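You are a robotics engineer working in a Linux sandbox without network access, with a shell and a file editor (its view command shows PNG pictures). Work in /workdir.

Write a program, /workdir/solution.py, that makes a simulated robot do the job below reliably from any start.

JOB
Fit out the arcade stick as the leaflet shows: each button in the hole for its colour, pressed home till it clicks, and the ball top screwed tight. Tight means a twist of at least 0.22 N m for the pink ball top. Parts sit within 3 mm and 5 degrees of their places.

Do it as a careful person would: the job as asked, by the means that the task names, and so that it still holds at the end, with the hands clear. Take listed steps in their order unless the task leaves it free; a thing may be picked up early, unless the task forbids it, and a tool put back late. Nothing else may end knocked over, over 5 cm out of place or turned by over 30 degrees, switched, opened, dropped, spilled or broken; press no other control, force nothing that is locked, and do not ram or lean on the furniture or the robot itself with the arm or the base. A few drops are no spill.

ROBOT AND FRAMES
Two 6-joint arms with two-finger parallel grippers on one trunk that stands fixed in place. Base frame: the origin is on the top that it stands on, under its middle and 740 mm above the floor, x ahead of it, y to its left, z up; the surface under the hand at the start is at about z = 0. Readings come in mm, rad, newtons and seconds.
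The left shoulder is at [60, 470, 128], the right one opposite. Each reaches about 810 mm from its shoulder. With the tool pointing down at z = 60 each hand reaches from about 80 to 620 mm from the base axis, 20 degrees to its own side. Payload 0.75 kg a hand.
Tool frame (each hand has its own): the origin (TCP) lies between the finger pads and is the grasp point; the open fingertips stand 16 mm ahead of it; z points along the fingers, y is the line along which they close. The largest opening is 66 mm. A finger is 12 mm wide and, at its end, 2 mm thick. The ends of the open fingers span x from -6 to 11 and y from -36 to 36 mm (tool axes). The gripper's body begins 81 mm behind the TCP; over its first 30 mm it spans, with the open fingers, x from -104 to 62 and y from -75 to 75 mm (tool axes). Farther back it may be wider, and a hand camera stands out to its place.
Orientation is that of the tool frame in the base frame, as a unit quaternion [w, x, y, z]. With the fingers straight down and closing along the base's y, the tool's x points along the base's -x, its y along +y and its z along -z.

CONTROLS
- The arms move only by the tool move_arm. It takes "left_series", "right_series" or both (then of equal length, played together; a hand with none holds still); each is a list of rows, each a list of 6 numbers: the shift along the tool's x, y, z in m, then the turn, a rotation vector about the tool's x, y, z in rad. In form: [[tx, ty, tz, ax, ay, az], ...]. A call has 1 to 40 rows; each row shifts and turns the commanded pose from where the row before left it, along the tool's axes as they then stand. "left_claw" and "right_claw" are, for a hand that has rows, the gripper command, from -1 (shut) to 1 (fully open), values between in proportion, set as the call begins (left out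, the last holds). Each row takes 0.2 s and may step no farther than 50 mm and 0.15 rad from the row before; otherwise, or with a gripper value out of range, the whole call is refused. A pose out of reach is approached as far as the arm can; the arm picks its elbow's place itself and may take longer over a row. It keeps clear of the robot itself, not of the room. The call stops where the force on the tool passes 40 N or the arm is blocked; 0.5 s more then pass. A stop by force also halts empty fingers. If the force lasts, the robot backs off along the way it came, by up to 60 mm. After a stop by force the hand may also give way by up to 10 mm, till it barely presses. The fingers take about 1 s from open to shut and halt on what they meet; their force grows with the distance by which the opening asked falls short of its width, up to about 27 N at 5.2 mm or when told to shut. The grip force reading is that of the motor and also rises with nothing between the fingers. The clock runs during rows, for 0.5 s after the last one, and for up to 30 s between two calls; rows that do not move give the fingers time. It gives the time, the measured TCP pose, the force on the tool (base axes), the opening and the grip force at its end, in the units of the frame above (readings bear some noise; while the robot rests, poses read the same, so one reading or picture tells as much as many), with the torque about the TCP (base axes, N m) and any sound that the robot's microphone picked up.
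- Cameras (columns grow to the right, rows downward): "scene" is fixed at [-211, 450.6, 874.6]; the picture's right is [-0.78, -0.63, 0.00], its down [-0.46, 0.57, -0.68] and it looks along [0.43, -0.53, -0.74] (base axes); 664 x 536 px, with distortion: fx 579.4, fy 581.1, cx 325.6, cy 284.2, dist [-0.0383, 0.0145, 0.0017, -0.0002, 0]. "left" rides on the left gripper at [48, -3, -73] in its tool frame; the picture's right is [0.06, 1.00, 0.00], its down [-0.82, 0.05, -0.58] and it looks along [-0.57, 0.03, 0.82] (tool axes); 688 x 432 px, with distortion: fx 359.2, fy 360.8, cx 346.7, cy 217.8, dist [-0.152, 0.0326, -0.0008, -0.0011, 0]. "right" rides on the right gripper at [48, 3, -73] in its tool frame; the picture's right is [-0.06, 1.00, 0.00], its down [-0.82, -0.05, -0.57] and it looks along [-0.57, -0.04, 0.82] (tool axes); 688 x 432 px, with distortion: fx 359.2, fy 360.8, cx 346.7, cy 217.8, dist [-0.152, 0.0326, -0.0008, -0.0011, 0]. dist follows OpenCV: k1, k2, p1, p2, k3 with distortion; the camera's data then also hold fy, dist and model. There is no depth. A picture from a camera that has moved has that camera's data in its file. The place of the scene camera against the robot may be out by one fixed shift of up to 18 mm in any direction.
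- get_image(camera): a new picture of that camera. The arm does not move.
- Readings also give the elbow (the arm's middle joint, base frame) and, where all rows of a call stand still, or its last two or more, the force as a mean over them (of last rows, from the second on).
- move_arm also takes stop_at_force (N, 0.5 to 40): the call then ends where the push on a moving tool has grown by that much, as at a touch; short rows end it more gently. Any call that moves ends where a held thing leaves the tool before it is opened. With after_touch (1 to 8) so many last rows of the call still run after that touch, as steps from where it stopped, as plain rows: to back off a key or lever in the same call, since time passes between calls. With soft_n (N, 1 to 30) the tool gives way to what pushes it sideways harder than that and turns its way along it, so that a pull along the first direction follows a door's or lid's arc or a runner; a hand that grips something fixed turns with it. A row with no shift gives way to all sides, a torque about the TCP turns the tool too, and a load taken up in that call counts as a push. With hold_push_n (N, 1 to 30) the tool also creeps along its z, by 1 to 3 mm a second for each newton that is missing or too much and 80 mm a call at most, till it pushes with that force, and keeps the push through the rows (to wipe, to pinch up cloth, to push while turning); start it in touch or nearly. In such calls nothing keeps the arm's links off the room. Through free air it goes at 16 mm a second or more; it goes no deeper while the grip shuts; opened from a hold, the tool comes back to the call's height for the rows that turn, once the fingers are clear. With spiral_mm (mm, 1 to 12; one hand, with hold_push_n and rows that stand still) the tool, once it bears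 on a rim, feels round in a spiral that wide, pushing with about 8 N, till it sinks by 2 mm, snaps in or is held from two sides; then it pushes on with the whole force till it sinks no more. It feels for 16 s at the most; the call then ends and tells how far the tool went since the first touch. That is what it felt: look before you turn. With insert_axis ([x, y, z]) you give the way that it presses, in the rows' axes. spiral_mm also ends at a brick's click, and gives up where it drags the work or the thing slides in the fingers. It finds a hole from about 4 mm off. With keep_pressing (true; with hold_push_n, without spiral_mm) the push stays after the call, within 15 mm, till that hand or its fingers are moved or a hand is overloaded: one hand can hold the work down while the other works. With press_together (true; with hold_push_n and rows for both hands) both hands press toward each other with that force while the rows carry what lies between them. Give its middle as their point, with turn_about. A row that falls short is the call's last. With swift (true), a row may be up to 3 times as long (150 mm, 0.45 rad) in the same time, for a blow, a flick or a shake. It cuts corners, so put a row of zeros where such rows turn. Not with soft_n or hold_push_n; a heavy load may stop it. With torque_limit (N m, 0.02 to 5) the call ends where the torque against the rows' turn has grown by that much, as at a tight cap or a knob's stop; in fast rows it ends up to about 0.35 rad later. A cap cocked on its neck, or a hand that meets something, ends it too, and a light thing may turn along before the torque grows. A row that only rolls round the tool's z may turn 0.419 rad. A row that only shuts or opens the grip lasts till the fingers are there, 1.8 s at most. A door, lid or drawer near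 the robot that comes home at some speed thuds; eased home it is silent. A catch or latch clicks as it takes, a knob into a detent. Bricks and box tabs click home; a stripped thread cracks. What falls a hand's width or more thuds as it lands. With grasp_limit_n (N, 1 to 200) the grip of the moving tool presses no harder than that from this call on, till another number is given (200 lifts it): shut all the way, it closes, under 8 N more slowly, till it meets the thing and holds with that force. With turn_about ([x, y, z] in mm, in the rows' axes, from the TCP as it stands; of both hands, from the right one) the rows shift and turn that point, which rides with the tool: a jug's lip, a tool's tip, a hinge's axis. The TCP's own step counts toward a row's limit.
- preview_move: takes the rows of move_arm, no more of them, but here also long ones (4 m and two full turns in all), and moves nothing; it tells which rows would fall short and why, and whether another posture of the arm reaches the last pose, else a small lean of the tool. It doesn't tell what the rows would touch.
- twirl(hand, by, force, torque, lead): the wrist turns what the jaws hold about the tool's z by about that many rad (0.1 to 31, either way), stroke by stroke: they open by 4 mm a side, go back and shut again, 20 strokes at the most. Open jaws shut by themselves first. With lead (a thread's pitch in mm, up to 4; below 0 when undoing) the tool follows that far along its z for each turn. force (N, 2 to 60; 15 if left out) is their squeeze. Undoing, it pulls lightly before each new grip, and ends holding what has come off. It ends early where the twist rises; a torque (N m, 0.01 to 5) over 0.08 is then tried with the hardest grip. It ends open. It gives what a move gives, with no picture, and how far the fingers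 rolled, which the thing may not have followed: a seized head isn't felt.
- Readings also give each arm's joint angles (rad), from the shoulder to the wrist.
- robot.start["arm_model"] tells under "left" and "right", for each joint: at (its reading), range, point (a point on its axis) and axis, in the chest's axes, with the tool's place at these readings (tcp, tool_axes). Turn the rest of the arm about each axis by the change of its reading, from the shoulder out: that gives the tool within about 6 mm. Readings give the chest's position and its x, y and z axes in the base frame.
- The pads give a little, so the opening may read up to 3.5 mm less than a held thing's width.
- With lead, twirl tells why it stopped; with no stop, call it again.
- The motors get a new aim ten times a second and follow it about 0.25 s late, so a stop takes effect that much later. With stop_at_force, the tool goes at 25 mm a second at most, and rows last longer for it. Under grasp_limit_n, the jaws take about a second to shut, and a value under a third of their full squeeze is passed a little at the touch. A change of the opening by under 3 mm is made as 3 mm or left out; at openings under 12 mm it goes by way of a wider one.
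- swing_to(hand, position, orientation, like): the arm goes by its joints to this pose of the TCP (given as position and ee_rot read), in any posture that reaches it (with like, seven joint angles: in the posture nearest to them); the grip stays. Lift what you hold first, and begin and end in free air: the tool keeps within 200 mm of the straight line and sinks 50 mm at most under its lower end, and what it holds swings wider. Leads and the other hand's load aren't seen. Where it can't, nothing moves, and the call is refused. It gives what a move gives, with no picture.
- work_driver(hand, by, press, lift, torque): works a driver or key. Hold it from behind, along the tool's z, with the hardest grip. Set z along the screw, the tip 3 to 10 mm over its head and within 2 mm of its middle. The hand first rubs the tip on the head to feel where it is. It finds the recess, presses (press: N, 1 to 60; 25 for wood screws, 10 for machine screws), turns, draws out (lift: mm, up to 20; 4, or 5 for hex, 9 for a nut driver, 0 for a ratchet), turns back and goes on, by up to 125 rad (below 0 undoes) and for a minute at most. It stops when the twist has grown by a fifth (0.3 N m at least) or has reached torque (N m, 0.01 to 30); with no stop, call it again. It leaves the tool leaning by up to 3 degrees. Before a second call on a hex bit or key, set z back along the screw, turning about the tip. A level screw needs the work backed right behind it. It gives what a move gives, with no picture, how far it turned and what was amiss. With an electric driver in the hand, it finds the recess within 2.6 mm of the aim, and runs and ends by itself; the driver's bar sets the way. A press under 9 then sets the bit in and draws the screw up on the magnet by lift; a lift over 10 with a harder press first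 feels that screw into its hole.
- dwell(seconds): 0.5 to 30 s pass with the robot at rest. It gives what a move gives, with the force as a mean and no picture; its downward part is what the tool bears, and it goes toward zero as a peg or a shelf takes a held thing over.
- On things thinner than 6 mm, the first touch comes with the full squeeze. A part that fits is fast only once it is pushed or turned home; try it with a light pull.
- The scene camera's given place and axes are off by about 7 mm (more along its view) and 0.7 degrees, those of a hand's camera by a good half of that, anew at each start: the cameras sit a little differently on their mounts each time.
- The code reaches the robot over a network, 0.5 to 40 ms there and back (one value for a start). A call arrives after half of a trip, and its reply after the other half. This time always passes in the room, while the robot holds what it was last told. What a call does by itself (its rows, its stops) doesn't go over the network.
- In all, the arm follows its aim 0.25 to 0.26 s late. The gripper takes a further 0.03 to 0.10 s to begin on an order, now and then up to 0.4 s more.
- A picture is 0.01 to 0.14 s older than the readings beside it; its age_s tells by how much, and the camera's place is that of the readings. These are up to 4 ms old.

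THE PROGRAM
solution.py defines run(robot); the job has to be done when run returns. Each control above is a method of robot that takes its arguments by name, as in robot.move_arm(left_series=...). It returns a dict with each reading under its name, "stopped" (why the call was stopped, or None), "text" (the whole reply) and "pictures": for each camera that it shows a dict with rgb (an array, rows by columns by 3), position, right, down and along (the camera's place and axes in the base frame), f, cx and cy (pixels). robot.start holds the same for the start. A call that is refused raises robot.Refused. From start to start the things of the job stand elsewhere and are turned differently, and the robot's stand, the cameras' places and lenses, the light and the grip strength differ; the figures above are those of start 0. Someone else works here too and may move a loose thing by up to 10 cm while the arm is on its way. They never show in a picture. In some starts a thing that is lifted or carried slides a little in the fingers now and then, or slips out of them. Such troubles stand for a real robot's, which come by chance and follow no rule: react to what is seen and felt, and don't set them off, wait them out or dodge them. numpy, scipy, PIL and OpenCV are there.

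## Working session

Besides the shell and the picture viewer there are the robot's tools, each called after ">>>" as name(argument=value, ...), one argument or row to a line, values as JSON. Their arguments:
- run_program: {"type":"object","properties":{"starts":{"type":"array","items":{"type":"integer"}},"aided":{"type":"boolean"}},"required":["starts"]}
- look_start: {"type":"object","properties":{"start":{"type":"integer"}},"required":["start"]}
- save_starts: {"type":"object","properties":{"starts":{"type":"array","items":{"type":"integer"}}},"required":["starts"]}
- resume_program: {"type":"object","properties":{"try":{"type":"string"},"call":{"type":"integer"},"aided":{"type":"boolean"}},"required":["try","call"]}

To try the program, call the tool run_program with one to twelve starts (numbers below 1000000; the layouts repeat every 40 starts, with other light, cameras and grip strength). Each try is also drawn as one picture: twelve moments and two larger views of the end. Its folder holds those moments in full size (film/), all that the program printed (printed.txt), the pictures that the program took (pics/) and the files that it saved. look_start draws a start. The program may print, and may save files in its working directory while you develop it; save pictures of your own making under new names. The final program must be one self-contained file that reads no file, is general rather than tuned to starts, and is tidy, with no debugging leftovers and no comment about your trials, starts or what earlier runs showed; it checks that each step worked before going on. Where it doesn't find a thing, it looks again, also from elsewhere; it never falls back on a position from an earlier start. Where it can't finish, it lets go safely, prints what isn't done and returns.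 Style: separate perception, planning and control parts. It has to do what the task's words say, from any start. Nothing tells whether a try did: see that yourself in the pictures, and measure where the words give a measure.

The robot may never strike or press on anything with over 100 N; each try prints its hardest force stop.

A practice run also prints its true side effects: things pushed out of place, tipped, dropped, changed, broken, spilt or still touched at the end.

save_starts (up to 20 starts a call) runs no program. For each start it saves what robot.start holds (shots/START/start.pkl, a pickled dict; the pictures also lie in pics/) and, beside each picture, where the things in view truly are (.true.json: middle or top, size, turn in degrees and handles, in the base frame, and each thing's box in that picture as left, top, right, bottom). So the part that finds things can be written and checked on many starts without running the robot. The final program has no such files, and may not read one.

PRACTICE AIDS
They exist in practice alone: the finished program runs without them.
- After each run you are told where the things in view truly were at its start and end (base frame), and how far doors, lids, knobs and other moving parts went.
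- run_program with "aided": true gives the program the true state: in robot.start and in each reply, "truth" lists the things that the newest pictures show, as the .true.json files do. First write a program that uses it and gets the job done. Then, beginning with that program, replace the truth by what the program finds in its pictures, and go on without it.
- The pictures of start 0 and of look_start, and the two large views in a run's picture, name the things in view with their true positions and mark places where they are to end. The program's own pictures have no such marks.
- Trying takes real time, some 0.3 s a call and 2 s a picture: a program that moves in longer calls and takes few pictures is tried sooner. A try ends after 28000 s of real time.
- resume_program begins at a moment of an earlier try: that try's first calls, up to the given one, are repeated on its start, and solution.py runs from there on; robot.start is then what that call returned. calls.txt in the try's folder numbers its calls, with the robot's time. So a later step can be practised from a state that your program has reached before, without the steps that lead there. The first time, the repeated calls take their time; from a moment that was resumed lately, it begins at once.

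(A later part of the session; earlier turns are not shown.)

```bash
cd /workdir; cat dev/src/d_parts.py dev/src/e_case.py dev/src/f_bench.py
```

```text
# ---- the parts ----------------------------------------------------------------------


def contour(shape, eye, count=56):
    """The outline and marks of a shape as seen from eye, in the shape's frame.

    Returns points, their tangents, and which of them lie on marks.
    """
    profile, ring = shape.profile, circle(count)
    face = unit(np.diff(profile, axis=0) @ [[0, -1], [1, 0]])
    lift = face[:, 1] * (eye[2] - profile[:-1, 1]) - face[:, 0] * profile[:-1, 0]
    facing = np.outer(face[:, 0], ring @ eye) + lift[:, None] > 0
    rows = []
    for k in range(1, len(profile) - 1):
        if face[k - 1, 0] * face[k, 1] > face[k - 1, 1] * face[k, 0]:
            rows += [(profile[k, 0] * a + profile[k, 1] * UP, [a[1], -a[0], 0], False)
                     for a in ring[facing[k - 1] != facing[k]]]
    for k in np.flatnonzero(np.abs(lift) < face[:, 0] * norm(eye[:2])):
        spread, side = np.arccos(-lift[k] / (face[k, 0] * norm(eye[:2]))), profile[k + 1] - profile[k]
        stations = int(norm(side) / 2.5)
        for a in (bearing(np.arctan2(eye[1], eye[0]) + way * spread) for way in (-1, 1)):
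            for radius, height in profile[k] + (np.arange(stations)[:, None] + 0.5) / max(stations, 1) * side:
                rows.append((radius * a + height * UP, unit(side[0] * a + side[1] * UP), False))
    for radius, height in shape.marks:
        rows += [(radius * a + height * UP, [a[1], -a[0], 0], True) for a in ring[::2]]
    points, tangents, marked = (np.array(column) for column in zip(*rows))
    reach = np.arange(1.0, 45.0)
    ray = points[:, None] + unit(eye - points)[:, None] * reach[:, None]
    width = np.interp(ray[..., 2], profile[:, 1] + 1e-6 * np.arange(len(profile)), profile[:, 0], 0, 0)
    clear = (np.hypot(ray[..., 0], ray[..., 1]) > width - 0.25).all(axis=1) & (points[:, 2] < shape.dome)
    return points[clear], tangents[clear], marked[clear]


def part_edges(picture, shape, hidden, to_camera, reach, above=-1.0, count=56):
    """The shape's edges in the picture, of its points that lie higher than above."""
    points, tangents, marked = contour(shape, inverse(to_camera)[:3, 3], count)
    pixels, normals, inside = outline_in(picture, to_camera, points, tangents)
    inside &= ~picture.lookup(hidden, pixels) & (points[:, 2] > above)
    offsets, lines = scan_lines(pixels, normals, reach)
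    values = np.array([sample(picture.smooth[..., k], lines) for k in range(3)])
    steps = np.array([step_of(v) for v in values]) / np.sqrt(values.mean(axis=(0, 2)) + 4)[:, None]
    shade = steps.mean(axis=0)
    change = np.sqrt(shade ** 2 + 3 * ((steps - shade) ** 2).mean(axis=0))
    response = np.where(marked[:, None], shade, change)
    offset, height = peak_of(response * (1 - 0.35 * (offsets / reach) ** 2), offsets)
    ok = inside & (height > 0.45)
    return Edges(points[ok], (pixels + offset[:, None] * normals)[ok], normals[ok], int(inside.sum()))


def silhouette(picture, shape, to_camera, above=0.0, margin=1.5):
    """The pixels that a shape may cover, from the height above upwards."""
    rings = [circle(20) * (radius + margin) + max(height, above) * UP for radius, height in shape.profile]
    seen = carry(to_camera, np.vstack(rings))
    mask = picture.blank()
    if unit(seen)[:, 2].max() > 0.55:
        cv2.fillConvexPoly(mask, cv2.convexHull(picture.project(seen).round().astype(np.int32)), 1)
    return mask > 0


def fit_part(picture, shape, hidden, guess, spread, reaches, above=-1.0):
    """Fit a part, guessed in the camera's frame, that may shift and tilt about its grip by the five spreads.

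    Returns its pose and the share of its outline that agrees with the picture.
    """
    pivot = pose(None, shape.grip[0] * UP)

    def place(x):
        return guess @ pivot @ small_pose(np.r_[x, 0]) @ inverse(pivot)

    x, _, agreeing, sought = fit_to_edges(picture, place, lambda T, r: part_edges(picture, shape, hidden, T, r, above),
                                          np.zeros(5), np.diag(spread) ** 2, reaches)
    return place(x), agreeing / max(sought, 36)


def has_colour(kind, rgb):
    hue, saturation, brightness = cv2.cvtColor(np.float32(rgb).reshape(1, -1, 3) / 255, cv2.COLOR_RGB2HSV)[0].T
    glare = kind.glares & (saturation < 0.12) & (brightness > 0.88)
    return glare | (((hue - kind.hue[0]) % 360 <= kind.hue[1] - kind.hue[0])
                    & (saturation >= kind.saturation[0]) & (saturation <= kind.saturation[1])
                    & (brightness >= kind.brightness[0]) & (brightness <= kind.brightness[1]))


def colours_round(picture, to_camera, middles, radius):
    """The colours at eight points of a level circle round each of these points."""
    return picture.lookup(picture.smooth, picture.project(carry(to_camera, middles[:, None] + radius * circle(8))))


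def colour_shares(picture, kind, to_camera, middles):
    """The share of a circle round each of these points, on top of a part there, that has the kind's colour."""
    colours = colours_round(picture, to_camera, middles, 0.58 * kind.shape.radius)
    return has_colour(kind, colours).reshape(-1, 8).mean(axis=1)


def colour_is_right(picture, kind, hidden, to_camera):
    """Whether a part with this pose has the kind's colour. The washer and the ball top differ in their middles."""
    colours = picture.smooth[silhouette(picture, kind.shape, to_camera, margin=-1.5) & ~hidden]
    if len(colours) < 30 or has_colour(kind, colours).mean() < kind.share:
        return False
    core, ring = (colours_round(picture, to_camera, kind.shape.rim * UP[None], share * kind.shape.radius)[0]
                  for share in (0.18, 0.58))
    if kind is DUST_WASHER:
        return np.median(np.linalg.norm(core - ring, axis=1)) > 35
    if kind is BALL_TOP:
        return has_colour(kind, core).mean() >= 0.5
    return kind is not WHITE or has_colour(ORANGE, colours).mean() < 0.1


def rim_scores(picture, shape, hidden, to_camera, middles):
    """How well a circle of the shape's size round each of these points follows the picture's edges."""
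    seen, ring = carry(to_camera, middles), circle(24) * shape.radius
    if shape is BALL:
        across = unit(np.cross(seen, [0, 1, 0]))
        offsets = ring[:, :1] * across[:, None] + ring[:, 1:2] * np.cross(unit(seen), across)[:, None]
    else:
        offsets = ring @ to_camera[:3, :3].T
    pixels = picture.project(seen[:, None] + offsets)
    tangent = unit(np.roll(pixels, 1, axis=1) - np.roll(pixels, -1, axis=1)) @ [1, 1j]
    shown = picture.shows(pixels) & ~picture.lookup(hidden, pixels)
    agreement = -(picture.lookup(picture.edge_field, pixels) * np.conj(tangent) ** 2).real
    return (agreement * shown).sum(axis=1) / np.maximum(shown.sum(axis=1), 18)


@dataclass(eq=False)
class Part:
    """A loose part, with its pose in the base frame."""
    kind: Kind
    pose: np.ndarray
    quality: float = 0.0

    @property
    def foot(self):
        return self.pose[:3, 3]

    @property
    def middle(self):
        return carry(self.pose, self.kind.shape.height / 2 * UP)

    def overlaps(self, other):
        return norm((self.middle - other.middle)[:2]) < 0.7 * (self.kind.shape.radius + other.kind.shape.radius)

    def __repr__(self): return "%s %s q%.2f" % (self.kind.name, self.foot.round(1), self.quality) #DEV


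def find_standing(picture, camera, hidden, kind, feet):
    """The parts of a kind that stand upright at about one of these places."""
    shape, to_camera, found = kind.shape, inverse(camera), []
    middles = feet + shape.rim * UP
    seen = carry(to_camera, middles)
    pixels = picture.project(seen)
    middles = middles[picture.shows(pixels) & (unit(seen)[:, 2] > 0.6) & ~picture.lookup(hidden, pixels)]
    if len(middles):
        middles = middles[colour_shares(picture, kind, to_camera, middles) > 0.4]
    scores = rim_scores(picture, shape, hidden, to_camera, middles) if len(middles) else np.zeros(0)
    for _ in range(5):
        if not (scores > 0.35).any():
            break
        middle, score = middles[scores.argmax()], scores.max()
        scores = np.where(np.linalg.norm((middles - middle)[:, :2], axis=1) < 1.5 * shape.radius, 0, scores)
        guess = to_camera @ pose(None, middle - shape.rim * UP)
        fitted, quality = fit_part(picture, shape, hidden, guess, (3, 3, 1.5, 0.01, 0.01), (4, 3, 2, 2))
        TRIED.append((kind.name, (camera @ fitted)[:3, 3], score, quality, colour_is_right(picture, kind, hidden, fitted))) #DEV
        if quality > 0.72 and colour_is_right(picture, kind, hidden, fitted):
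            found.append(Part(kind, camera @ fitted, quality))
    return found


TRIED = [] #DEV
# ---- the case -----------------------------------------------------------------------


def panel_likeness(picture):
    """1 where a pixel has the panel's dark blue, 0 where it has not."""
    red, green, blue = cv2.split(cv2.GaussianBlur(picture.smooth, (0, 0), 0.8) + 6)
    blueish, reddish = np.log(blue / green), np.abs(np.log(red / green))
    return (np.clip((blueish - 0.11) / 0.12, 0, 1) * np.clip((0.9 - blueish) / 0.15, 0, 1)
            * np.clip((0.3 - reddish) / 0.1, 0, 1)).astype(np.float32)


def search_case(picture, camera, centre, radius, hidden=None, cell=3.0):
    """Match the panel's pattern to the picture as seen from above. Returns score and (x, y, yaw)."""
    border = int(190 / cell)
    steps = np.arange(-border - int(radius / cell), border + int(radius / cell) + 1) * cell
    x, y = np.meshgrid(centre[0] + steps, centre[1] + steps)
    seen = carry(inverse(camera), np.stack([x, y, np.full(x.shape, PANEL_HEIGHT)], axis=-1))
    pixels = picture.project(seen)
    known = picture.shows(pixels) & (unit(seen)[..., 2] > 0.55)
    if hidden is not None:
        known &= ~picture.lookup(hidden, pixels)
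    top = ((sample(panel_likeness(picture), pixels) - 0.5) * known).astype(np.float32)
    gx, gy = np.meshgrid(*[np.arange(-border, border + 1) * cell] * 2)
    best = (-1.0, None)
    for yaw in np.radians(np.arange(0, 360, 3)):
        u, v = gx * np.cos(yaw) + gy * np.sin(yaw), gy * np.cos(yaw) - gx * np.sin(yaw)
        beyond = np.maximum(np.abs(u) - PANEL_HALF[0], np.abs(v) - PANEL_HALF[1])
        pattern = np.select([beyond < 0, beyond < 18], [1, -1], 0).astype(np.float32)
        for hx, hy, hole_radius in HOLES:
            pattern[np.hypot(u - hx, v - hy) < hole_radius] = -3
        scores = cv2.matchTemplate(top, pattern, cv2.TM_CCORR) * 2 / np.abs(pattern).sum()
        _, score, _, (i, j) = cv2.minMaxLoc(scores)
        if score > best[0]:
            best = (score, np.array([x[0, i + border], y[j + border, 0], wrap(yaw)]))
    return best


def case_marks(open_holes):
    """Points and tangents of the open holes' rims and of the white lines, and which are lines."""
    rims = [HOLE_PLACES[k] + HOLES[k, 2] * circle(32) for k in open_holes]
    along = np.linspace(-112, 112, 32)
    lines = [SHAFT + RING_RADIUS * circle(96)] + [np.c_[along, np.full(32, y), np.zeros(32)] for y in STRIPES]
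    tangents = [np.cross(circle(32), UP)] * len(rims) + [np.cross(circle(96), UP), np.tile([1.0, 0, 0], (96, 1))]
    points = np.vstack(rims + lines)
    return points, np.vstack(tangents), np.arange(len(points)) >= 32 * len(rims)


def case_edges(picture, seated, hidden, to_camera, reach):
    """The edges of the panel's holes and lines, and of the buttons that are seated in it."""
    points, tangents, is_line = case_marks([k for k in range(len(HOLES)) if k not in seated])
    pixels, normals, inside = outline_in(picture, to_camera, points, tangents)
    inside &= ~picture.lookup(hidden, pixels)
    offsets, lines = scan_lines(pixels, normals, reach)
    response = np.where(is_line[:, None], 0.5 * ridge_of(sample(picture.grey, lines)),
                        step_of(sample(picture.blueness, lines)))
    offset, height = peak_of(response, offsets)
    found = pixels + offset[:, None] * normals
    ok = inside & (height > 4) & picture.shows(found) & ~picture.lookup(hidden, found)
    edges = [Edges(points[ok], found[ok], normals[ok], int(inside.sum()))]
    for hole, kind in seated.items():
        foot = HOLE_PLACES[hole] - BUTTON_DEPTH * UP
        edges.append(part_edges(picture, kind.shape, hidden, to_camera @ pose(None, foot), reach, BUTTON_DEPTH, 28))
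        edges[-1].points += foot
    return Edges.joined(edges)


# ---- calibration --------------------------------------------------------------------


class Calibration:
    """A Kalman filter for the place of the case and for the errors in each arm's readings.

    Per arm it holds joint offsets, the camera's error on its mount, sag that grows with reach,
    and some play that is forgotten as the hand moves on.
    """

    CASE = slice(0, 3)
    CASE_SPREAD = np.array([25.0, 25.0, 0.1])
    PLAY_SPREAD = np.array([0.35, 0.35, 0.35, 0.0015, 0.0015, 0.001])
    ARM_SPREAD = np.r_[0.02, 0.015, 0.015, 0.05, 0.035, 0.06, [4.0] * 3, [0.005] * 3, 0.006, 0.006, PLAY_SPREAD]

    def __init__(self, chains):
        self.chains = chains
        self.tint = dict.fromkeys(HANDS, np.ones(3))
        size = len(self.ARM_SPREAD)
        self.block = {hand: 3 + size * k + np.arange(size) for k, hand in enumerate(HANDS)}
        self.x = np.zeros(3 + 2 * size)
        self.x[self.CASE] = 280, 0, 0
        self.covariance = np.diag(np.r_[20 * self.CASE_SPREAD, self.ARM_SPREAD, self.ARM_SPREAD] ** 2)

    def _arm(self, hand, x):
        return (self.x if x is None else x)[self.block[hand]]

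    def case(self, x=None):
        cx, cy, yaw = (self.x if x is None else x)[self.CASE]
        return pose(rot([0, 0, yaw]), [cx, cy, PANEL_HEIGHT])

    def mount(self, hand, x=None):
        error = self._arm(hand, x)[6:12]
        return pose(rot(error[3:]) @ MOUNT[hand][:3, :3], MOUNT[hand][:3, 3] + error[:3])

    def joint_error(self, hand, q, x=None):
        arm, chain = self._arm(hand, x), self.chains[hand]
        reach = norm((chain.wrist(chain.forward(q)) - chain.shoulder)[:2])
        return arm[:6] + np.r_[0, arm[12:14], 0, 0, 0] * (reach - 450) / 200

    def tool(self, hand, q, x=None):
        """The true pose of the tool when the motors read q."""
        T = self.chains[hand].forward(q + self.joint_error(hand, q, x))
        return T @ small_pose(self._arm(hand, x)[14:])

    def camera(self, hand, q, x=None):
        return self.tool(hand, q, x) @ self.mount(hand, x)

    def motors_for(self, hand, target, seed):
        """The motor readings at which the tool truly has the target pose."""
        wanted = target @ inverse(small_pose(self._arm(hand, None)[14:]))
        q = self.chains[hand].solve(wanted, seed + self.joint_error(hand, seed))
        return q - self.joint_error(hand, q - self.joint_error(hand, seed))

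    def moved(self, hand, distance):
        keep = np.exp(-distance / 120.0)
        play = self.block[hand][14:]
        self.x[play] *= keep
        self.covariance[play, :] *= keep
        self.covariance[:, play] *= keep
        self.covariance[play, play] += (1 - keep ** 2) * self.PLAY_SPREAD ** 2

    def _put_case(self, x, y, yaw):
        """Forget where the case was and start again from a rough place."""
        self.x[self.CASE] = x, y, self.x[2] + wrap(yaw - self.x[2])
        self.covariance[self.CASE, :] = self.covariance[:, self.CASE] = 0
        self.covariance[self.CASE, self.CASE] = np.diag(self.CASE_SPREAD ** 2)

    def loosen_case(self, shift):
        """Allow for the case having slid by about so much."""
        self.covariance[self.CASE, self.CASE] += np.diag([shift, shift, shift / 100]) ** 2

    def _fit(self, picture, place, find_edges, guess, reaches, least, share):
        x, covariance, agreeing, sought = fit_to_edges(picture, place, find_edges, self.x, self.covariance, reaches,
                                                       guess)
        self.last = (agreeing, sought) #DEV
        if agreeing < max(least, share * sought):
            return False
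        self.x, self.covariance = x, (covariance + covariance.T) / 2
        return True

    def meet_camera(self, hand, picture, gap):
        """Learn a camera's place on the tool and its tint from its first picture."""
        guess = self.x.copy()
        guess[self.block[hand][6:9]] = rough_mount_shift(picture, hand, gap)
        self.tint[hand] = finger_tint(picture, gap, inverse(self.mount(hand, guess)))
        self.see_fingers(hand, picture, gap, guess)

    def see_fingers(self, hand, picture, gap, guess=None):
        """Learn the camera's place on the tool from the outline of the open fingers."""
        return self._fit(picture, lambda x: inverse(self.mount(hand, x)),
                         lambda T, reach: finger_edges(picture, gap, T, reach), guess, (6, 4, 3, 2), 40, 0.55)

    def see_case(self, hand, q, picture, seated, hidden, reaches, guess=None):
        """Learn from the holes and white lines of the panel. False if they are not where expected."""
        return self._fit(picture, lambda x: inverse(self.camera(hand, q, x)) @ self.case(x),
                         lambda T, reach: case_edges(picture, seated, hidden, T, reach), guess, reaches, 26, 0.6)

    def find_case(self, hand, q, picture, seated, hidden):
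        """Search the picture for the case. It counts as moved only where the arm's errors cannot explain its place."""
        camera = self.camera(hand, q)
        aim = camera[:3, 3] + camera[:3, 2] * (camera[2, 3] - PANEL_HEIGHT) * 0.8
        score, place = search_case(picture, camera, aim, 200, hidden, 2.5)
        self.score = score #DEV
        if score < 0.2:
            return False
        before = self.x.copy(), self.covariance.copy()
        self._put_case(*place)
        found = self.see_case(hand, q, picture, seated, hidden, (12, 10, 8, 5, 3, 2, 2))
        moved, (self.x, self.covariance) = (self.x, self.covariance), before
        if found:
            still = self.see_case(hand, q, picture, seated, hidden, (4, 4, 3, 2, 2), moved[0])
            change = self.x - before[0]
            self.score = (score, still, change @ np.linalg.solve(before[1], change)) #DEV
            if not still or change @ np.linalg.solve(before[1], change) > 30:
                self.x, self.covariance = moved
        return found


# ---- the bench ----------------------------------------------------------------------

# Parts are looked for in this part of the table: x from, x to, y to either side. The leaflet stands behind it.
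WORK_AREA = (60.0, 465.0, 640.0)


@dataclass
class View:
    """A picture from a hand's camera, with that arm's motor angles and opening."""
    hand: str
    q: np.ndarray
    gap: float
    picture: Picture


class Bench:
    """What is known about the case and the parts."""

    def __init__(self, chains):
        self.calibration = Calibration(chains)
        self.seated = {}  # the kind of button in each filled hole
        self.stack = []  # the kinds on the shaft
        self.loose = []
        self.held = dict.fromkeys(HANDS)  # a part with its pose in the tool frame

    @property
    def case(self):
        return self.calibration.case()

    def on_panel(self, points, margin=0.0):
        return (np.abs(carry(inverse(self.case), points)[..., :2]) < PANEL_HALF + margin).all(axis=-1)

    def fixtures(self):
        """The shapes and poses of the shaft and of what is on it."""
        seats = [(BARE_SHAFT, SHAFT)] + [(kind.shape, seat_of(kind, None)) for kind in self.stack]
        return [(shape, self.case @ pose(None, seat)) for shape, seat in seats]

    def buttons(self):
        """The shapes and poses of the seated buttons."""
        return [(kind.shape, self.case @ pose(None, seat_of(kind, hole))) for hole, kind in self.seated.items()]

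    def holds(self, kind, hole):
        """Whether a part has been put into this hole, or onto the shaft."""
        return kind in self.stack if hole is None else hole in self.seated

    def put(self, kind, hole):
        if hole is None:
            self.stack.append(kind)
        else:
            self.seated[hole] = kind

    def take_back(self, kind, hole):
        if hole is None:
            self.stack.remove(kind)
        else:
            del self.seated[hole]

    def _to_camera(self, view):
        return inverse(self.calibration.camera(view.hand, view.q))

    def _finger_mask(self, view):
        return finger_mask(view.picture, view.gap, inverse(self.calibration.mount(view.hand)), 4)

    def _mask(self, view, things):
        """The pixels that the fingers, what they hold and these shapes and poses may cover."""
        mask, to_camera, held = self._finger_mask(view), self._to_camera(view), self.held[view.hand]
        if held:
            mask |= silhouette(view.picture, held.kind.shape, inverse(self.calibration.mount(view.hand)) @ held.pose)
        for shape, T in things:
            mask |= silhouette(view.picture, shape, to_camera @ T, max(0.0, PANEL_HEIGHT - T[2, 3]))
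        return mask

    def _panel_cover(self, view):
        riding = [(part.kind.shape, part.pose) for part in self.loose if part.middle[2] > PANEL_HEIGHT - 5]
        return self._mask(view, self.fixtures() + riding)

    def see_case(self, view):
        """Refine the case's place. False if it is not about where it was."""
        hidden = self._panel_cover(view)
        for slide, reaches in ((0.2, (7, 4, 2, 2)), (3.0, (16, 11, 7, 4, 2, 2))):
            self.calibration.loosen_case(slide)
            if self.calibration.see_case(view.hand, view.q, view.picture, self.seated, hidden, reaches):
                return True
        return False

    def find_case(self, view):
        """Search a picture from high up for the case. What lies on the case has moved with it."""
        before, riding = self.case, [part for part in self.loose if part.middle[2] > PANEL_HEIGHT - 5]
        if not self.calibration.find_case(view.hand, view.q, view.picture, self.seated, self._mask(view, [])):
            return False
        for part in riding:
            part.pose = self.case @ inverse(before) @ part.pose
        return True

    def see_held(self, view, slide=2.0):
        """Measure how the part sits in the fingers, by what is above the panel. False if it does not show there."""
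        held, mount = self.held[view.hand], self.calibration.mount(view.hand)
        shape, hidden, best = held.kind.shape, self._finger_mask(view), (None, 0.0)
        above = PANEL_HEIGHT + 1 - carry(self.calibration.tool(view.hand, view.q), held.foot)[2]
        guesses = [(slide, (0, 0, 0))] + [(2.0, (x, 0, z)) for x in (0, -5, 5) for z in (0, 5, -5)]
        for spread, shift in guesses:
            spreads = (spread,) * 3 + (0.08 if shape is not BALL else 0.001,) * 2
            guess = inverse(mount) @ shifted(held.pose, shift)
            fit = fit_part(view.picture, shape, hidden, guess, spreads, (9, 6, 4, 3, 2, 2), above)
            if fit[1] > best[1] + 0.05:
                best = fit
            if best[1] > 0.78:
                break
        held.quality = best[1]
        if held.quality > 0.5:
            held.pose = mount @ best[0]
        return held.quality > 0.5

    def see_fitted(self, view, kind, seat):
        """The pose, in the case's frame, of a part that is on its way into its seat. None if it is not there."""
        shape, to_camera = kind.shape, self._to_camera(view) @ self.case
        hidden, fits = self._finger_mask(view), []
        for height in (0.5, 4, 8, 13, 18):
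            guess = to_camera @ pose(None, seat + height * UP)
            tilt = 0.001 if shape is BALL else 0.005 * height
            fits.append(fit_part(view.picture, shape, hidden, guess, (0.5, 0.5, 2, tilt, tilt), (7, 4, 3, 2, 2),
                                 -seat[2] - height))
            if fits[-1][1] > 0.8:
                break
        fitted, quality = max(fits, key=lambda fit: fit[1])
        colour = 1.0 if shape is SLEEVE else colour_shares(view.picture, kind, fitted, shape.rim * UP[None])[0]
        self.last = "q %.2f colour %.2f" % (quality, colour) #DEV
        return inverse(to_camera) @ fitted if quality > 0.6 and colour > 0.3 else None

    def see_parts(self, view, kinds=KINDS, radius=260.0):
        """Find the parts that stand within a radius of the tool, and keep them in mind."""
        camera, picture = inverse(self._to_camera(view)), view.picture
        cell = max(1.2, camera[2, 3] / 130)
        steps = np.arange(-radius, radius, cell)
        feet = np.stack(np.meshgrid(steps, steps, [0.0]), axis=-1).reshape(-1, 3)
        feet[:, :2] += self.calibration.tool(view.hand, view.q)[:2, 3]
        feet = feet[(feet[:, 0] > WORK_AREA[0]) & (feet[:, 0] < WORK_AREA[1]) & (np.abs(feet[:, 1]) < WORK_AREA[2])]
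        on_panel = self.on_panel(feet)
        hidden = self._mask(view, self.fixtures() + self.buttons())
        found = []
        for kind in kinds:
            low = feet[~on_panel] + (PEG_HEIGHT if kind is DUST_WASHER else TRAY_HEIGHT) * UP
            rim = low + kind.shape.rim * UP
            entry = rim + (camera[:3, 3] - rim) * ((PANEL_HEIGHT - rim[:, 2:]) / (camera[2, 3] - rim[:, 2:]))
            places = np.vstack([low[~self.on_panel(entry)], feet[on_panel] + PANEL_HEIGHT * UP])
            found += find_standing(picture, camera, hidden, kind, places)
        kept = []
        for part in sorted(found, key=lambda part: -part.quality):
            if not any(part.overlaps(other) for other in kept):
                kept.append(part)
        self.loose = [part for part in self.loose if not any(part.overlaps(other) for other in kept)] + kept
        return kept
```

```bash
cd /workdir; cat dev/src/g_plan.py dev/src/h_arm.py
```

```text
# =====================================================================================
# Planning
# =====================================================================================

LEANS = np.radians([0, 10, 20, 30])
NEAREST = (138.0, 150.0, 187.0, 212.0)  # at each lean, how near to its own shoulder a hand can work
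BALL_STRETCH = 0.97  # the share of its length that an arm may use to turn the ball top
FINGERTIP = np.array([3.3, 0.0, 16.0])  # the middle of the shut fingers' end, in the tool frame
MAST = (0.0, 0.0, 45.0, 900.0)  # the robot's own: x, y, radius and height


def opening_for(shape):
    return 2 * shape.radius + 16


def grasp_pose(shape, foot, axes):
    """The tool pose with these axes that grips a standing part."""
    height, x, z = shape.grip
    return pose(axes, foot + height * UP - axes @ [x, 0, z])


def placing_pose(held, foot, axes):
    """The tool pose, with about these axes, that holds a part upright with its foot at a point."""
    axes = turn_onto(axes @ held.pose[:3, 2], UP) @ axes
    return pose(axes, foot - axes @ held.foot)


def sinking(kind, above, depth):
    """The steps down, twists and radii of search that work a part from above its seat to a depth in it."""
    quick, slow = int(above / 2) + 1, 18 if kind is DUST_WASHER else 11
    steps = np.arange(quick + slow + 2)
    if kind is BALL_TOP:
        twists = -0.08 * steps
    else:
        twists = 0.12 * np.resize([0, 1, 2, 2, 1, 0, -1, -2, -2, -1], len(steps)) * np.minimum(1, steps[::-1] / 2)
    search = 1.5 * np.clip((steps[:-2] - quick) / 8, 0, 1) * (kind is DUST_WASHER)
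    return [above / quick] * quick + [depth / slow] * slow, twists, search


def overview(place):
    """The tool pose for looking over the table about a place."""
    return pose(pointing_down(0, -0.15), [place[0], place[1], 210])


def hand_points(opening):
    """Points on the outside of the fingers, the gripper's body and the camera, in the tool frame."""
    points = []
    for share in np.linspace(0, 1, 8):
        z, thickness = 16 - 60 * share, 2.5 + 25 * share
        for x in np.linspace(-1.5 - 22 * share, 8.1 + 12 * share, 3):
            points += [(x, side * (opening / 2 + y), z) for side in (1, -1) for y in (0, thickness)]
    points += [(x, y, -81) for x in np.linspace(-104, 62, 7) for y in np.linspace(-75, 75, 7)]
    points += [(x, y, z) for x, z in ((35, -78), (70, -58)) for y in (-22, 0, 22)]
    return np.array(points)


@dataclass
class Route:
    """A hand takes a part to its place, or else to a spot on the panel from which the other hand can."""
    part: Part
    hand: str
    lean: float
    spot: np.ndarray
    effort: float


class Planner:
    """Chooses hands, tool poses and paths from what is known about the bench."""

    def __init__(self, bench):
        self.bench, self.chains = bench, bench.calibration.chains

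    # ---- room

    def _posts(self, spared):
        """The things in the way as upright cylinders: x, y, radius and top."""
        things = self.bench.fixtures() + self.bench.buttons()
        things += [(part.kind.shape, part.pose) for part in self.bench.loose if part is not spared]
        return np.array([(*T[:2, 3], shape.radius, T[2, 3] + shape.height) for shape, T in things] + [MAST])

    def _room(self, points, spared=None, support=False):
        """How far the nearest of these points stays from the things; with support, the panel does not count."""
        posts = self._posts(spared)
        beside = np.linalg.norm(points[:, None, :2] - posts[:, :2], axis=2) - posts[:, 2]
        room = np.maximum(beside, points[:, None, 2] - posts[:, 3]).min()
        room = min(room, (WORK_AREA[1] + 0.6 * points[:, 2] - points[:, 0]).min())
        if support:
            return room
        local = carry(inverse(self.bench.case), points)
        return min(room, np.maximum((np.abs(local[:, :2]) - CASE_HALF).max(axis=1), local[:, 2]).min())

    def cruising_height(self):
        """A height that clears everything on the table, wherever it may have been moved."""
        return self._posts(None)[:-1, 3].max() + 12

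    def roll_range(self, tool, roll):
        """How far the wrist, now at roll, can turn either way with room for the hand."""
        points, ends = hand_points(opening_for(BALL)), []
        points = points[points[:, 2] < -30]
        for step in (-0.1, 0.1):
            end = roll
            while end * step < 0.25 and self._room(carry(tool @ pose(rot((end + step - roll) * UP)), points)) > 8:
                end += step
            ends.append(end)
        return ends

    # ---- reach

    def reaches(self, hand, T):
        chain = self.chains[hand]
        if chain.stretch(T) > 0.97:
            return False
        q = self.bench.calibration.motors_for(hand, T, chain.posture(T))
        return (norm(self.bench.calibration.tool(hand, q)[:3, 3] - T[:3, 3]) < 1
                and (q > chain.limits[:, 0] + 0.1).all() and (q < chain.limits[:, 1] - 0.1).all())

    def within_reach(self, hand, T, stretch=0.975):
        """The pose, drawn towards the shoulder as far as need be."""
        chain = self.chains[hand]
        while chain.stretch(T) > stretch:
            T = shifted(T, -3 * bearing(chain.outward(T[:3, 3])))
        return T

    def distance(self, hand, place):
        return norm((place - self.chains[hand].shoulder)[:2])

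    def _cramp(self, hand, place, lean, turn=0.0):
        """By how much a place lies too near to the arm's own base."""
        return max(0.0, np.interp(lean, LEANS, NEAREST) + 45 * abs(np.sin(turn)) - self.distance(hand, place))

    def lean_needed(self, hand, shape, foot):
        """The least lean of the tool at which a hand can work at a place, or inf."""
        chain = self.chains[hand]
        for lean in LEANS:
            if chain.stretch(grasp_pose(shape, foot + 25 * UP, pointing_down(chain.outward(foot), lean))) < 0.965:
                return lean
        return np.inf

    def tool_axes(self, hand, shape, foot, lean, opening, spared=None, shunned=()):
        """The tool's axes for gripping or placing a part, with room for the hand and few turns of the wrist."""
        outward, points = self.chains[hand].outward(foot), hand_points(opening)
        choices = []
        for turn in np.radians(np.arange(-165, 166, 15)):
            T = grasp_pose(shape, foot, pointing_down(outward + turn, lean))
            room = self._room(carry(T, points), spared, foot[2] > PANEL_HEIGHT - 25)
            repeats = sum(abs(T[:3, 1] @ axes[:3, 1]) > 0.75 for axes in shunned)
            cost = abs(turn) + max(0.0, 10 - room) ** 2 / 25 + 4 * repeats + self._cramp(hand, foot, lean, turn)
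            choices.append((cost, T))
        for _, T in sorted(choices, key=lambda choice: choice[0]):
            if self.reaches(hand, shifted(T, 15 * UP)):
                return T[:3, :3]
        return None

    def turning_pose(self, hand, foot, axes):
        """The pose, with about these axes, that grips the ball top as upright as the arm's reach allows."""
        chain = self.chains[hand]
        for lean in np.radians(np.arange(16)):
            T = grasp_pose(BALL, foot, turn_onto(axes[:, 2], pointing_down(chain.outward(foot), lean)[:, 2]) @ axes)
            if chain.stretch(T) < BALL_STRETCH:
                break
        return T

    # ---- routes

    def resting_spots(self, part):
        """The free places on the panel where a part can be set down, each with its room."""
        shape, spots = part.kind.shape, []
        posts = self._posts(part)
        for x in np.arange(-110.0, 111, 10):
            for y in np.arange(-75.0, 76, 10):
                foot = carry(self.bench.case, [x, y, 0])
                room = min((np.hypot(x - HOLES[:, 0], y - HOLES[:, 1]) - HOLES[:, 2]).min() - 2,
                           (PANEL_HALF - np.abs([x, y])).min() + 6,
                           (np.linalg.norm(posts[:, :2] - foot[:2], axis=1) - posts[:, 2]).min() - 12) - shape.radius
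                if room > 5:
                    spots.append((foot, room))
        return spots

    def nearest_spot(self, hand, part):
        """The resting spot that a hand reaches best, and the lean that it needs there."""
        spots = [(spot, min(self.lean_needed(hand, part.kind.shape, spot), LEANS[-1]), room)
                 for spot, room in self.resting_spots(part)]
        return min(spots, key=lambda choice: self._effort(hand, choice[1], choice[0]) + 5 / choice[2])[:2]

    def route(self, parts, hole):
        """The best way to bring one of these parts nearer to its place, or None."""
        return min((route for part in parts for route in self._routes(part, hole)),
                   key=lambda route: route.effort, default=None)

    def _routes(self, part, hole):
        shape, goal = part.kind.shape, carry(self.bench.case, entry_of(hole))
        doubt, spots = 10 * max(0.0, 0.85 - part.quality), self.resting_spots(part)
        at_goal = {hand: self.lean_needed(hand, shape, goal) for hand in HANDS}
        takers = [hand for hand in HANDS if shape is not BALL or at_goal[hand] == 0] or [self.nearest_hand(goal)]
        for hand in HANDS:
            at_part = self.lean_needed(hand, shape, part.foot)
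            lean = max(at_part, at_goal[hand])
            if hand in takers and lean < np.inf:
                yield Route(part, hand, lean, None, self._effort(hand, lean, part.foot, goal) + doubt)
            for spot, room in spots if at_part < np.inf else ():
                lean = max(at_part, self.lean_needed(hand, shape, spot))
                onward = min(self._effort(taker, max(at_goal[taker], self.lean_needed(taker, shape, spot)), spot, goal)
                             for taker in takers)
                effort = self._effort(hand, lean, part.foot, spot) + onward + 5 / room + doubt
                if effort < np.inf:
                    yield Route(part, hand, lean, spot, effort)

    def _effort(self, hand, lean, *places):
        farthest = max(self.distance(hand, place) for place in places)
        return 1 + (lean / 0.36) ** 2 + farthest / 2000 + self._cramp(hand, places[0], lean)

    def nearest_hand(self, place):
        return min(HANDS, key=lambda hand: self.distance(hand, place))

    def viewpoints(self, near):
        """Hands and tool poses from which to search the table, those that show a point first."""
        views = [(hand, overview([x, side * y])) for hand, side in zip(HANDS, (1, -1))
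                 for x in (170, 300, 400) for y in (70, 260, 400, 530)]
        return sorted((view for view in views if self.reaches(*view)),
                      key=lambda view: norm((view[1][:3, 3] - near)[:2]))


# =====================================================================================
# Control
# =====================================================================================

COMPLIANCE = np.array([1.0, 1.0, 1.0, 4.0, 4.0, 4.0])  # of the joints, against one another


class Trouble(Exception):
    """A step did not work as planned."""


class CaseMoved(Trouble):
    """The case was found somewhere else."""


class Missing(Trouble):
    """A part is nowhere to be found."""


class Friction:
    """A Kalman filter for the lead that each joint's command needs: a bias, plus or minus a dead band.

    The robot does not tell its commanded pose, so the error in the tally that is kept of it is learned too.
    """

    TALLY, BIAS, SAG, BAND = slice(0, 6), slice(6, 12), slice(12, 14), slice(14, 20)
    SPREAD = np.r_[np.zeros(6), 0.002, 0.006, 0.005, 0.002, 0.004, 0.002, 0.004, 0.004, [0.3] * 6]

    def __init__(self, chain):
        self.chain = chain
        self.x = np.r_[np.zeros(14), 0.8, 0.95, 0.9, 0.6, 0.6, 0.7]
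        self.covariance = np.diag(self.SPREAD ** 2)

    def _model(self, q, direction):
        """The usual bias of each joint, and how the lead follows from x."""
        reach = norm((self.chain.wrist(self.chain.forward(q)) - self.chain.shoulder)[:2])
        H = np.zeros((6, len(self.x)))
        H[:, self.BIAS] = np.eye(6)
        H[1:3, self.SAG] = np.eye(2) * (reach - 450) / 200
        H[:, self.BAND] = np.diag(direction * np.array([3.5, 0.046 * reach, 7.2, 3.0, 6.0, 4.5]) / 1000)
        return np.array([0, -0.026 * reach - 2, -2.7, 0, 0, 0]) / 1000, H

    @staticmethod
    def _at(place):
        """Takes a shift and a turn about the base's origin to a shift and a turn about a place."""
        return np.block([[np.eye(3), np.cross(np.eye(3), place).T], [np.zeros((3, 3)), np.eye(3)]])

    def lead(self, q, direction):
        usual, H = self._model(q, direction)
        return usual + H @ self.x

    def doubt_tally(self, place, shift, turn):
        back = np.linalg.inv(self._at(place))
        self.covariance[self.TALLY, :] = self.covariance[:, self.TALLY] = 0
        self.covariance[self.TALLY, self.TALLY] = back @ np.diag([shift] * 3 + [turn] * 3) ** 2 @ back.T

    def learn(self, q, direction, lead, travel):
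        """Take in the lead with which the joints that have a direction came to rest in free air.

        Returns the correction to the commanded pose, as a pose in the base frame.
        """
        self.covariance[self.BIAS, self.BIAS] += np.eye(6) * (0.0004 + 0.0015 * min(travel, 1.0)) ** 2
        surprise, H, used = lead - self.lead(q, direction), self._model(q, direction)[1], direction != 0
        H[:, self.TALLY] = -np.linalg.solve(self.chain.jacobian(q), self._at(self.chain.forward(q)[:3, 3]))
        H, surprise, noise = H[used], surprise[used], 0.0028 ** 2 * np.eye(used.sum())
        oddness = surprise @ np.linalg.solve(H @ self.covariance @ H.T + noise, surprise) / 40
        if oddness > 1.5: note("SURPRISE", surprise, oddness) #DEV
        noise *= max(1.0, oddness)
        gain = self.covariance @ H.T @ np.linalg.inv(H @ self.covariance @ H.T + noise)
        self.x += gain @ surprise
        self.covariance -= gain @ H @ self.covariance
        self.x[self.BAND] = np.clip(self.x[self.BAND], 0.2, 2.0)
        correction, self.x[self.TALLY] = small_pose(self.x[self.TALLY]), 0
        return correction


class Arm:
    """Moves one arm to true poses, making up for the dead band that friction gives each joint."""

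    def __init__(self, robot, hand, calibration):
        self.robot, self.hand, self.calibration = robot, hand, calibration
        self.chain = calibration.chains[hand]
        self.friction = Friction(self.chain)
        self.reply, self.clicks = robot.start, 0
        self.q = self._joints(robot.start)
        self.lose_track()

    # ---- readings

    def _joints(self, reply):
        w, x, y, z = reply[self.hand + "_ee_rot"]
        read = pose(Rotation.from_quat([x, y, z, w]).as_matrix(), reply[self.hand + "_position"])
        return self.chain.solve(read, np.array(reply[self.hand + "_joint angles"])[self.chain.used])

    def _arrive(self, q):
        self.calibration.moved(self.hand, 250 * norm(q - self.q))
        self.q = q

    def take(self, reply):
        self.reply = reply
        self.clicks += len(re.findall(r"snap|click", " ".join(re.findall(r"heard:.*", reply["text"]))))
        self._arrive(self._joints(reply))
        return reply

    def lose_track(self):
        """After a call in which the robot moved the command by itself."""
        self.command = self.chain.forward(self.q)
        self.friction.doubt_tally(self.command[:3, 3], 6.0, 0.015)

    @property
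    def tool(self):
        return self.calibration.tool(self.hand, self.q)

    @property
    def camera(self):
        return self.calibration.camera(self.hand, self.q)

    @property
    def gap(self):
        return self.reply[self.hand + "_finger_gap"]

    @property
    def force(self):
        return np.array(self.reply[self.hand + "_contact_force"])

    @property
    def twist(self):
        """The torque with which the hand turns something clockwise from above."""
        return self.reply[self.hand + "_ft_torque"][2]

    def view(self):
        picture = Picture(self.robot.get_image(camera=self.hand)["pictures"][self.hand], self.calibration.tint[self.hand])
        self._arrive(self.chain.solve(picture.read_pose @ inverse(MOUNT[self.hand]), self.q))
        return View(self.hand, self.q, self.gap, picture)

    # ---- motion

    def _path(self, start, target, step):
        """Motor angles along a straight line to the target pose, easing off towards its end."""
        here = self.calibration.tool(self.hand, start)
        end = self.calibration.motors_for(self.hand, target, self.chain.posture(target))
        turn = max(norm(rotvec(here[:3, :3].T @ target[:3, :3])), np.abs(end - start).max() / 1.5)
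        length = max(norm(target[:3, 3] - here[:3, 3]), turn * 320, 0.1)
        left = [0.0]
        while left[-1] < length:
            left.append(left[-1] + min(step, 1.5 + 0.8 * left[-1]))
        path = []
        for share in 1 - np.array(left[-2::-1]) / left[-1]:
            q = start + share * (end - start)
            place = here[:3, 3] + share * (target[:3, 3] - here[:3, 3])
            axes = self.calibration.tool(self.hand, q)[:3, :3]
            path.append(self.calibration.motors_for(self.hand, pose(axes, place), q))
        return path

    def _commands(self, path):
        """Joint commands that drag the joints along the path, the way each joint goes last, and from where."""
        commands, direction, last, turned_at = [], np.zeros(6), self.q.copy(), self.q.copy()
        resting = self.chain.solve(self.command, self.q) - self.q
        resting = np.clip(resting, self.friction.lead(self.q, -0.7), self.friction.lead(self.q, 0.7))
        for q in path:
            moving = (np.abs(q - last) > 0.0015) | ((q - last) * direction > 0)
            turned_at = np.where(moving & (np.sign(q - last) != direction), last, turned_at)
            direction = np.where(moving, np.sign(q - last), direction)
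            last = np.where(moving, q, last)
            commands.append(last + np.where(direction == 0, resting, self.friction.lead(q, direction)))
        return commands, direction, turned_at

    def _rows(self, goal):
        """Rows that take the command to a goal. They are rounded as the robot rounds them."""
        rows = []
        while True:
            step = six(inverse(self.command) @ goal)
            parts = max(1, np.ceil(norm(step[:3]) / 48), np.ceil(norm(step[3:]) / 0.145))
            row = np.round(step / parts / [1000, 1000, 1000, 1, 1, 1], 4)
            self.command = self.command @ small_pose(row * [1000, 1000, 1000, 1, 1, 1])
            rows.append(row.tolist())
            if parts == 1:
                return rows

    def _send(self, rows, opening=None, squeeze=200):
        claw = {}
        if opening is not None:
            claw = {self.hand + "_claw": float(np.clip(2 * opening / FULL_OPENING - 1, -1, 1)), "grasp_limit_n": squeeze}
        for first in range(0, len(rows), 40):
            reply = self.take(self.robot.move_arm(**{self.hand + "_series": rows[first:first + 40]}, **claw))
            if reply["stopped"]:
                self.lose_track()
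                raise Trouble("the %s arm was stopped: %s" % (self.hand, reply["stopped"]))
            if "out of reach" in reply["text"]:
                self.lose_track()
                raise Trouble("the %s arm cannot get there" % self.hand)

    def _play(self, commands, opening=None):
        allowed = np.clip(commands, *(self.chain.limits + [0.1, -0.1]).T)
        self._send([row for q in allowed for row in self._rows(self.chain.forward(q))], opening)

    def move(self, *targets, step=35.0, opening=None, free=True):
        """Straight moves from pose to pose, through free air or else into a touch."""
        path = [self.q]
        for target in targets:
            path += self._path(path[-1], target, step)
        commands, direction, turned_at = self._commands(path[1:])
        self._play(commands, opening)
        if norm(self.tool[:3, 3] - targets[-1][:3, 3]) > 30:
            self.lose_track()
            raise Trouble("the %s arm did not arrive" % self.hand)
        if free:
            self._learn(direction * ((self.q - turned_at) * direction > 0.002), commands[-1], norm(self.q - path[0]))

    def _learn(self, direction, command, travel):
        self.command = self.friction.learn(self.q, direction, command - self.q, travel) @ self.command

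    def approach(self, target):
        """Back off and come down slowly, each joint always from the same side: so the error repeats and is learned."""
        goal = self.calibration.motors_for(self.hand, target, self.q)
        descent = goal - self.calibration.motors_for(self.hand, shifted(target, 8 * UP), goal)
        sideways = self.chain.jacobian(goal)[:3]
        usual = np.array([1, 1, 1, -np.sign(sideways[:, 0] @ sideways[:, 3]), 1, 1])
        way = np.where(np.abs(descent) > 0.002, np.sign(descent), usual)
        run_up, lead = way * np.maximum(np.abs(descent), 0.012), self.friction.lead(goal, way)
        self._play([goal - run_up + self.friction.lead(goal, -way)] * 2
                   + list(np.linspace(goal - run_up, goal, 6)[1:] + lead))
        self._learn(way, goal + lead, 0.2)

    def twist_down(self, centre, drops, twists, search):
        """Sink by these steps while twisting about an upright line, so that friction cannot jam a fit.

        Each step comes with a radius in which the waist and the wrist feel about.
        """
        start, path = self.tool, [self.q]
        for drop, twist in zip(np.cumsum([*drops, 0, 0]), twists):
            T = pose(rot(twist * UP), centre - drop * UP) @ shifted(start, -centre)
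            path.append(self.calibration.motors_for(self.hand, T, path[-1]))
        path, levers = np.array(path[1:]), np.linalg.norm(self.chain.jacobian(self.q)[:3], axis=0)
        for joint, pace in ((0, 0.9), (4, 1.25)):
            path[:-2, joint] += search * np.sin(pace * np.arange(len(drops))) / levers[joint]
        self._play(self._commands(path)[0])

    def relax(self, target):
        """Aim at a pose close by from the middle of each dead band, so that no joint creeps away from it."""
        goal = self.calibration.motors_for(self.hand, target, self.q)
        self._play([goal + self.friction.lead(goal, np.zeros(6))])

    @property
    def roll(self):
        return self.q[5] * self.chain.sense

    def roll_to(self, roll, pace=0.41, **limits):
        """Turn the wrist alone, clockwise from above as roll grows. Returns why it was stopped, or None."""
        count = int(abs(roll - self.roll) / pace) + 1
        step = round((roll - self.roll) / count, 4)
        self.command = self.command @ pose(rot(count * step * UP))
        reply = self.take(self.robot.move_arm(**{self.hand + "_series": [[0, 0, 0, 0, 0, step]] * count}, **limits))
        if reply["stopped"]:
            self.lose_track()
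        return reply["stopped"]

    def shove(self, target, beyond):
        """Aim lower than a pose at which the tool bears on something, so that it presses there."""
        goal = self.calibration.motors_for(self.hand, target, self.q)
        down = (self.calibration.motors_for(self.hand, shifted(target, -UP), goal) - goal)
        lever = -self.chain.jacobian(goal)[2]
        give = lever * COMPLIANCE / (lever ** 2 @ COMPLIANCE)
        end = goal + beyond * give + self.friction.lead(goal, np.sign(down) * (np.abs(down) > 3e-4))
        self._play(np.linspace(self.chain.solve(self.command, self.q), end, 5)[1:])

    def grip(self, opening, squeeze=200):
        self._send([[0] * 6], opening, squeeze)
```

```bash
cd /workdir; cat dev/build.py dev/devtools.py dev/e10.py dev/viz.py dev/ed.py
```

```text
import sys, glob, re
def core(dev=True):
    fs=sorted(glob.glob('/workdir/dev/src/*.py')); T={f.split('/')[-1][0]:open(f).read() for f in fs}
    s=T.pop('a').replace('#KIT\n',T.pop('b'))+''.join(T[k] for k in sorted(T))
    if not dev: s=''.join(l for l in s.splitlines(True) if '#DEV' not in l)
    return s
if __name__=='__main__':
    a=sys.argv[1:]
    open('/workdir/dev/core.py','w').write(core())
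    if a==['final']: s=core(False).rstrip()+'\n'
    else: s=core()+open('/workdir/dev/devtools.py').read()+''.join(open(f).read() for f in a)
    compile(s,'solution.py','exec'); open('/workdir/solution.py','w').write(s)
import pickle, time, sys, traceback
np.set_printoptions(precision=2, suppress=True, linewidth=200)
LOG=dict(calls=[],views=[]); JOB=[None]
class Rec:
    """logs calls"""
    def __init__(s,robot): s.r=robot; s.start=robot.start; s.Refused=robot.Refused; s.last=robot.start
    def __getattr__(s,name):
        def f(**k):
            r=getattr(s.r,name)(**k); LOG['calls'].append((name,k,{a:b for a,b in r.items() if a!='pictures'}))
            if 'clock' in r: s.last=r
            if name=='move_arm' and (r['stopped'] or 'heard' in r['text'] or 'out of reach' in r['text']): note('   <<',extra(r))
            return r
        return f
def extra(r):
    return ' | '.join(l for l in r['text'].split('\n') if not l.startswith(('left_','right_','chest','clock','left joints','right joints')))
def note(*a):
    print('[%d %.0fs]'%(len(LOG['calls']),JOB[0].robot.last['clock'] if JOB[0] else 0),*a)
_view=Arm.view
def view(self):
    v=_view(self); b=JOB[0].bench; cal=b.calibration; h=b.held[self.hand]
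    LOG['views'].append(dict(call=len(LOG['calls']),hand=self.hand,q=v.q,gap=v.gap,f=v.picture.focal,c=v.picture.centre,dist=v.picture.dist,x=cal.x.copy(),tint=cal.tint[self.hand],P=cal.covariance.copy(),
        seated={k:n.name for k,n in b.seated.items()},stack=[k.name for k in b.stack],loose=[(p.kind.name,p.pose.copy()) for p in b.loose],held=h and (h.kind.name,h.pose.copy())))
    return v
Arm.view=view
def truth(J,name='',cam='scene'):
    r=J.robot.get_image(camera=cam)
    for t in r.get('truth',[]):
        if name in t['name']: print('   truth',t['name'],t['centre'],'in case',carry(inverse(J.bench.case),t['centre']),t['foot_top_z'],'tilt',t['tilt'],'yaw',t['yaw'])
def start_job(robot):
    JOB[0]=Job(Rec(robot)); LOG['model']=robot.start['arm_model']; return JOB[0]
def save_log(): pickle.dump(LOG,open('log.pkl','wb'))
_run=run
def run(robot):
    try:
        _run(robot); truth(JOB[0])
    except Exception: traceback.print_exc(file=sys.stdout)
    finally: save_log(); print(' '*2100+'.')
import sys,pickle,glob; sys.path.insert(0,'/workdir/dev')
from core import *
from sheet import sheet
np.set_printoptions(precision=2,suppress=True,linewidth=190)
K={k.name:k for k in KINDS}
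class Run:
    def __init__(s,run):
        s.dir=glob.glob('/workdir/runs/%s*'%run)[0]; s.L=pickle.load(open(s.dir+'/log.pkl','rb')); s.calls=s.L['calls']; s.tints={}
        s.chains={h:Chain(s.L['model'][h],np.array([0,0,128.])) for h in HANDS}; s.views={v['call']:v for v in s.L['views']}
        files=[f for f in sorted(glob.glob(s.dir+'/pics/*.png'),key=lambda f:int(f.split('/')[-1].split('_')[0])) if '/000_' not in f]
        shots=[n for n,c in enumerate(s.calls,1) if c[0]=='get_image']; s.file=dict(zip(shots[::-1],files[::-1]))
    def rgb(s,n): return cv2.imread(s.file[n])[...,::-1].copy()
    def at(s,n):
        """bench and view as they were just before picture n was used"""
        v=s.views[n]; b=Bench(s.chains); b.calibration.x=v['x'].copy(); b.calibration.covariance=v['P'].copy()
        b.seated={k:K[m] for k,m in v['seated'].items()}; b.stack=[K[m] for m in v['stack']]; b.loose=[Part(K[m],T.copy()) for m,T in v['loose']]
        if v['held']: b.held[v['hand']]=Part(K[v['held'][0]],v['held'][1].copy())
        data=dict(f=v['f'][0],fy=v['f'][1],cx=v['c'][0],cy=v['c'][1],dist=v['dist'],right=[1,0,0],down=[0,1,0],along=[0,0,1],position=[0,0,0])
        if 'tint' not in v:
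            if v['hand'] not in s.tints: s.tints[v['hand']]=finger_tint(Picture(dict(data,rgb=cv2.imread('/workdir/shots/%s/pics/000_%s.png'%(s.dir.split('start')[1],v['hand']))[...,::-1].copy())),66,inverse(b.calibration.mount(v['hand'])))
            v['tint']=s.tints[v['hand']]
        pic=Picture(dict(data,rgb=s.rgb(n)),v['tint'])
        return b,View(v['hand'],v['q'],v['gap'],pic)
    def show(s,ns,cols=3,crop=(0,688,0,432,0.7)):
        sheet([cv2.resize(s.rgb(n)[crop[2]:crop[3],crop[0]:crop[1],::-1],None,fx=crop[4],fy=crop[4],interpolation=cv2.INTER_CUBIC if crop[4]>=1 else cv2.INTER_AREA) for n in ns],cols,'/workdir/dev/a.png',[str(n) for n in ns])
def crop(pic,px,marks,size=480,gamma=1.0,pad=12):
    c=(px.max(0)+px.min(0))/2; half=(px.max(0)-px.min(0)).max()/2+pad; s=size/2/half
    M=np.array([[s,0,size/2-s*c[0]],[0,s,size/2-s*c[1]]]); im=cv2.warpAffine(pic.rgb[...,::-1].copy(),M,(size,size),flags=cv2.INTER_CUBIC)
    im=(255*(im/255.)**gamma).astype(np.uint8)
    for pts,col in marks:
        for q in pts: cv2.circle(im,tuple(((M[:,:2]@q+M[:,2])*16).round().astype(int).tolist()),22,col,-1,cv2.LINE_AA,4)
    return im
def overlay(pic,shape,T,hidden=None,reach=2,**k):
    px=pic.project(carry(T,contour(shape,inverse(T)[:3,3])[0])); m=[(px,(0,255,255))]
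    if hidden is not None: m.append((part_edges(pic,shape,hidden,T,reach).pixels,(255,0,255)))
    return crop(pic,px,m,**k)
if __name__=='__main__':
    a=sys.argv; Run(a[1]).show(list(eval(a[2])),int(a[3]) if len(a)>3 else 3,*([eval(a[4])] if len(a)>4 else []))
def sub(path, old, new):
    path='/workdir/dev/src/'+path; s=open(path).read(); assert s.count(old)==1,(path,old,s.count(old)); open(path,'w').write(s.replace(old,new))
def between(path, a, b, new):
    path='/workdir/dev/src/'+path; s=open(path).read(); assert s.count(a)==1,(a,s.count(a)); i=s.index(a); j=s.index(b,i) if b else len(s); open(path,'w').write(s[:i]+new+s[j:])
B,C,D,E_,F,G,H,I='b_kit.py c_vision.py d_parts.py e_case.py f_bench.py g_plan.py h_arm.py i_job.py'.split()
```

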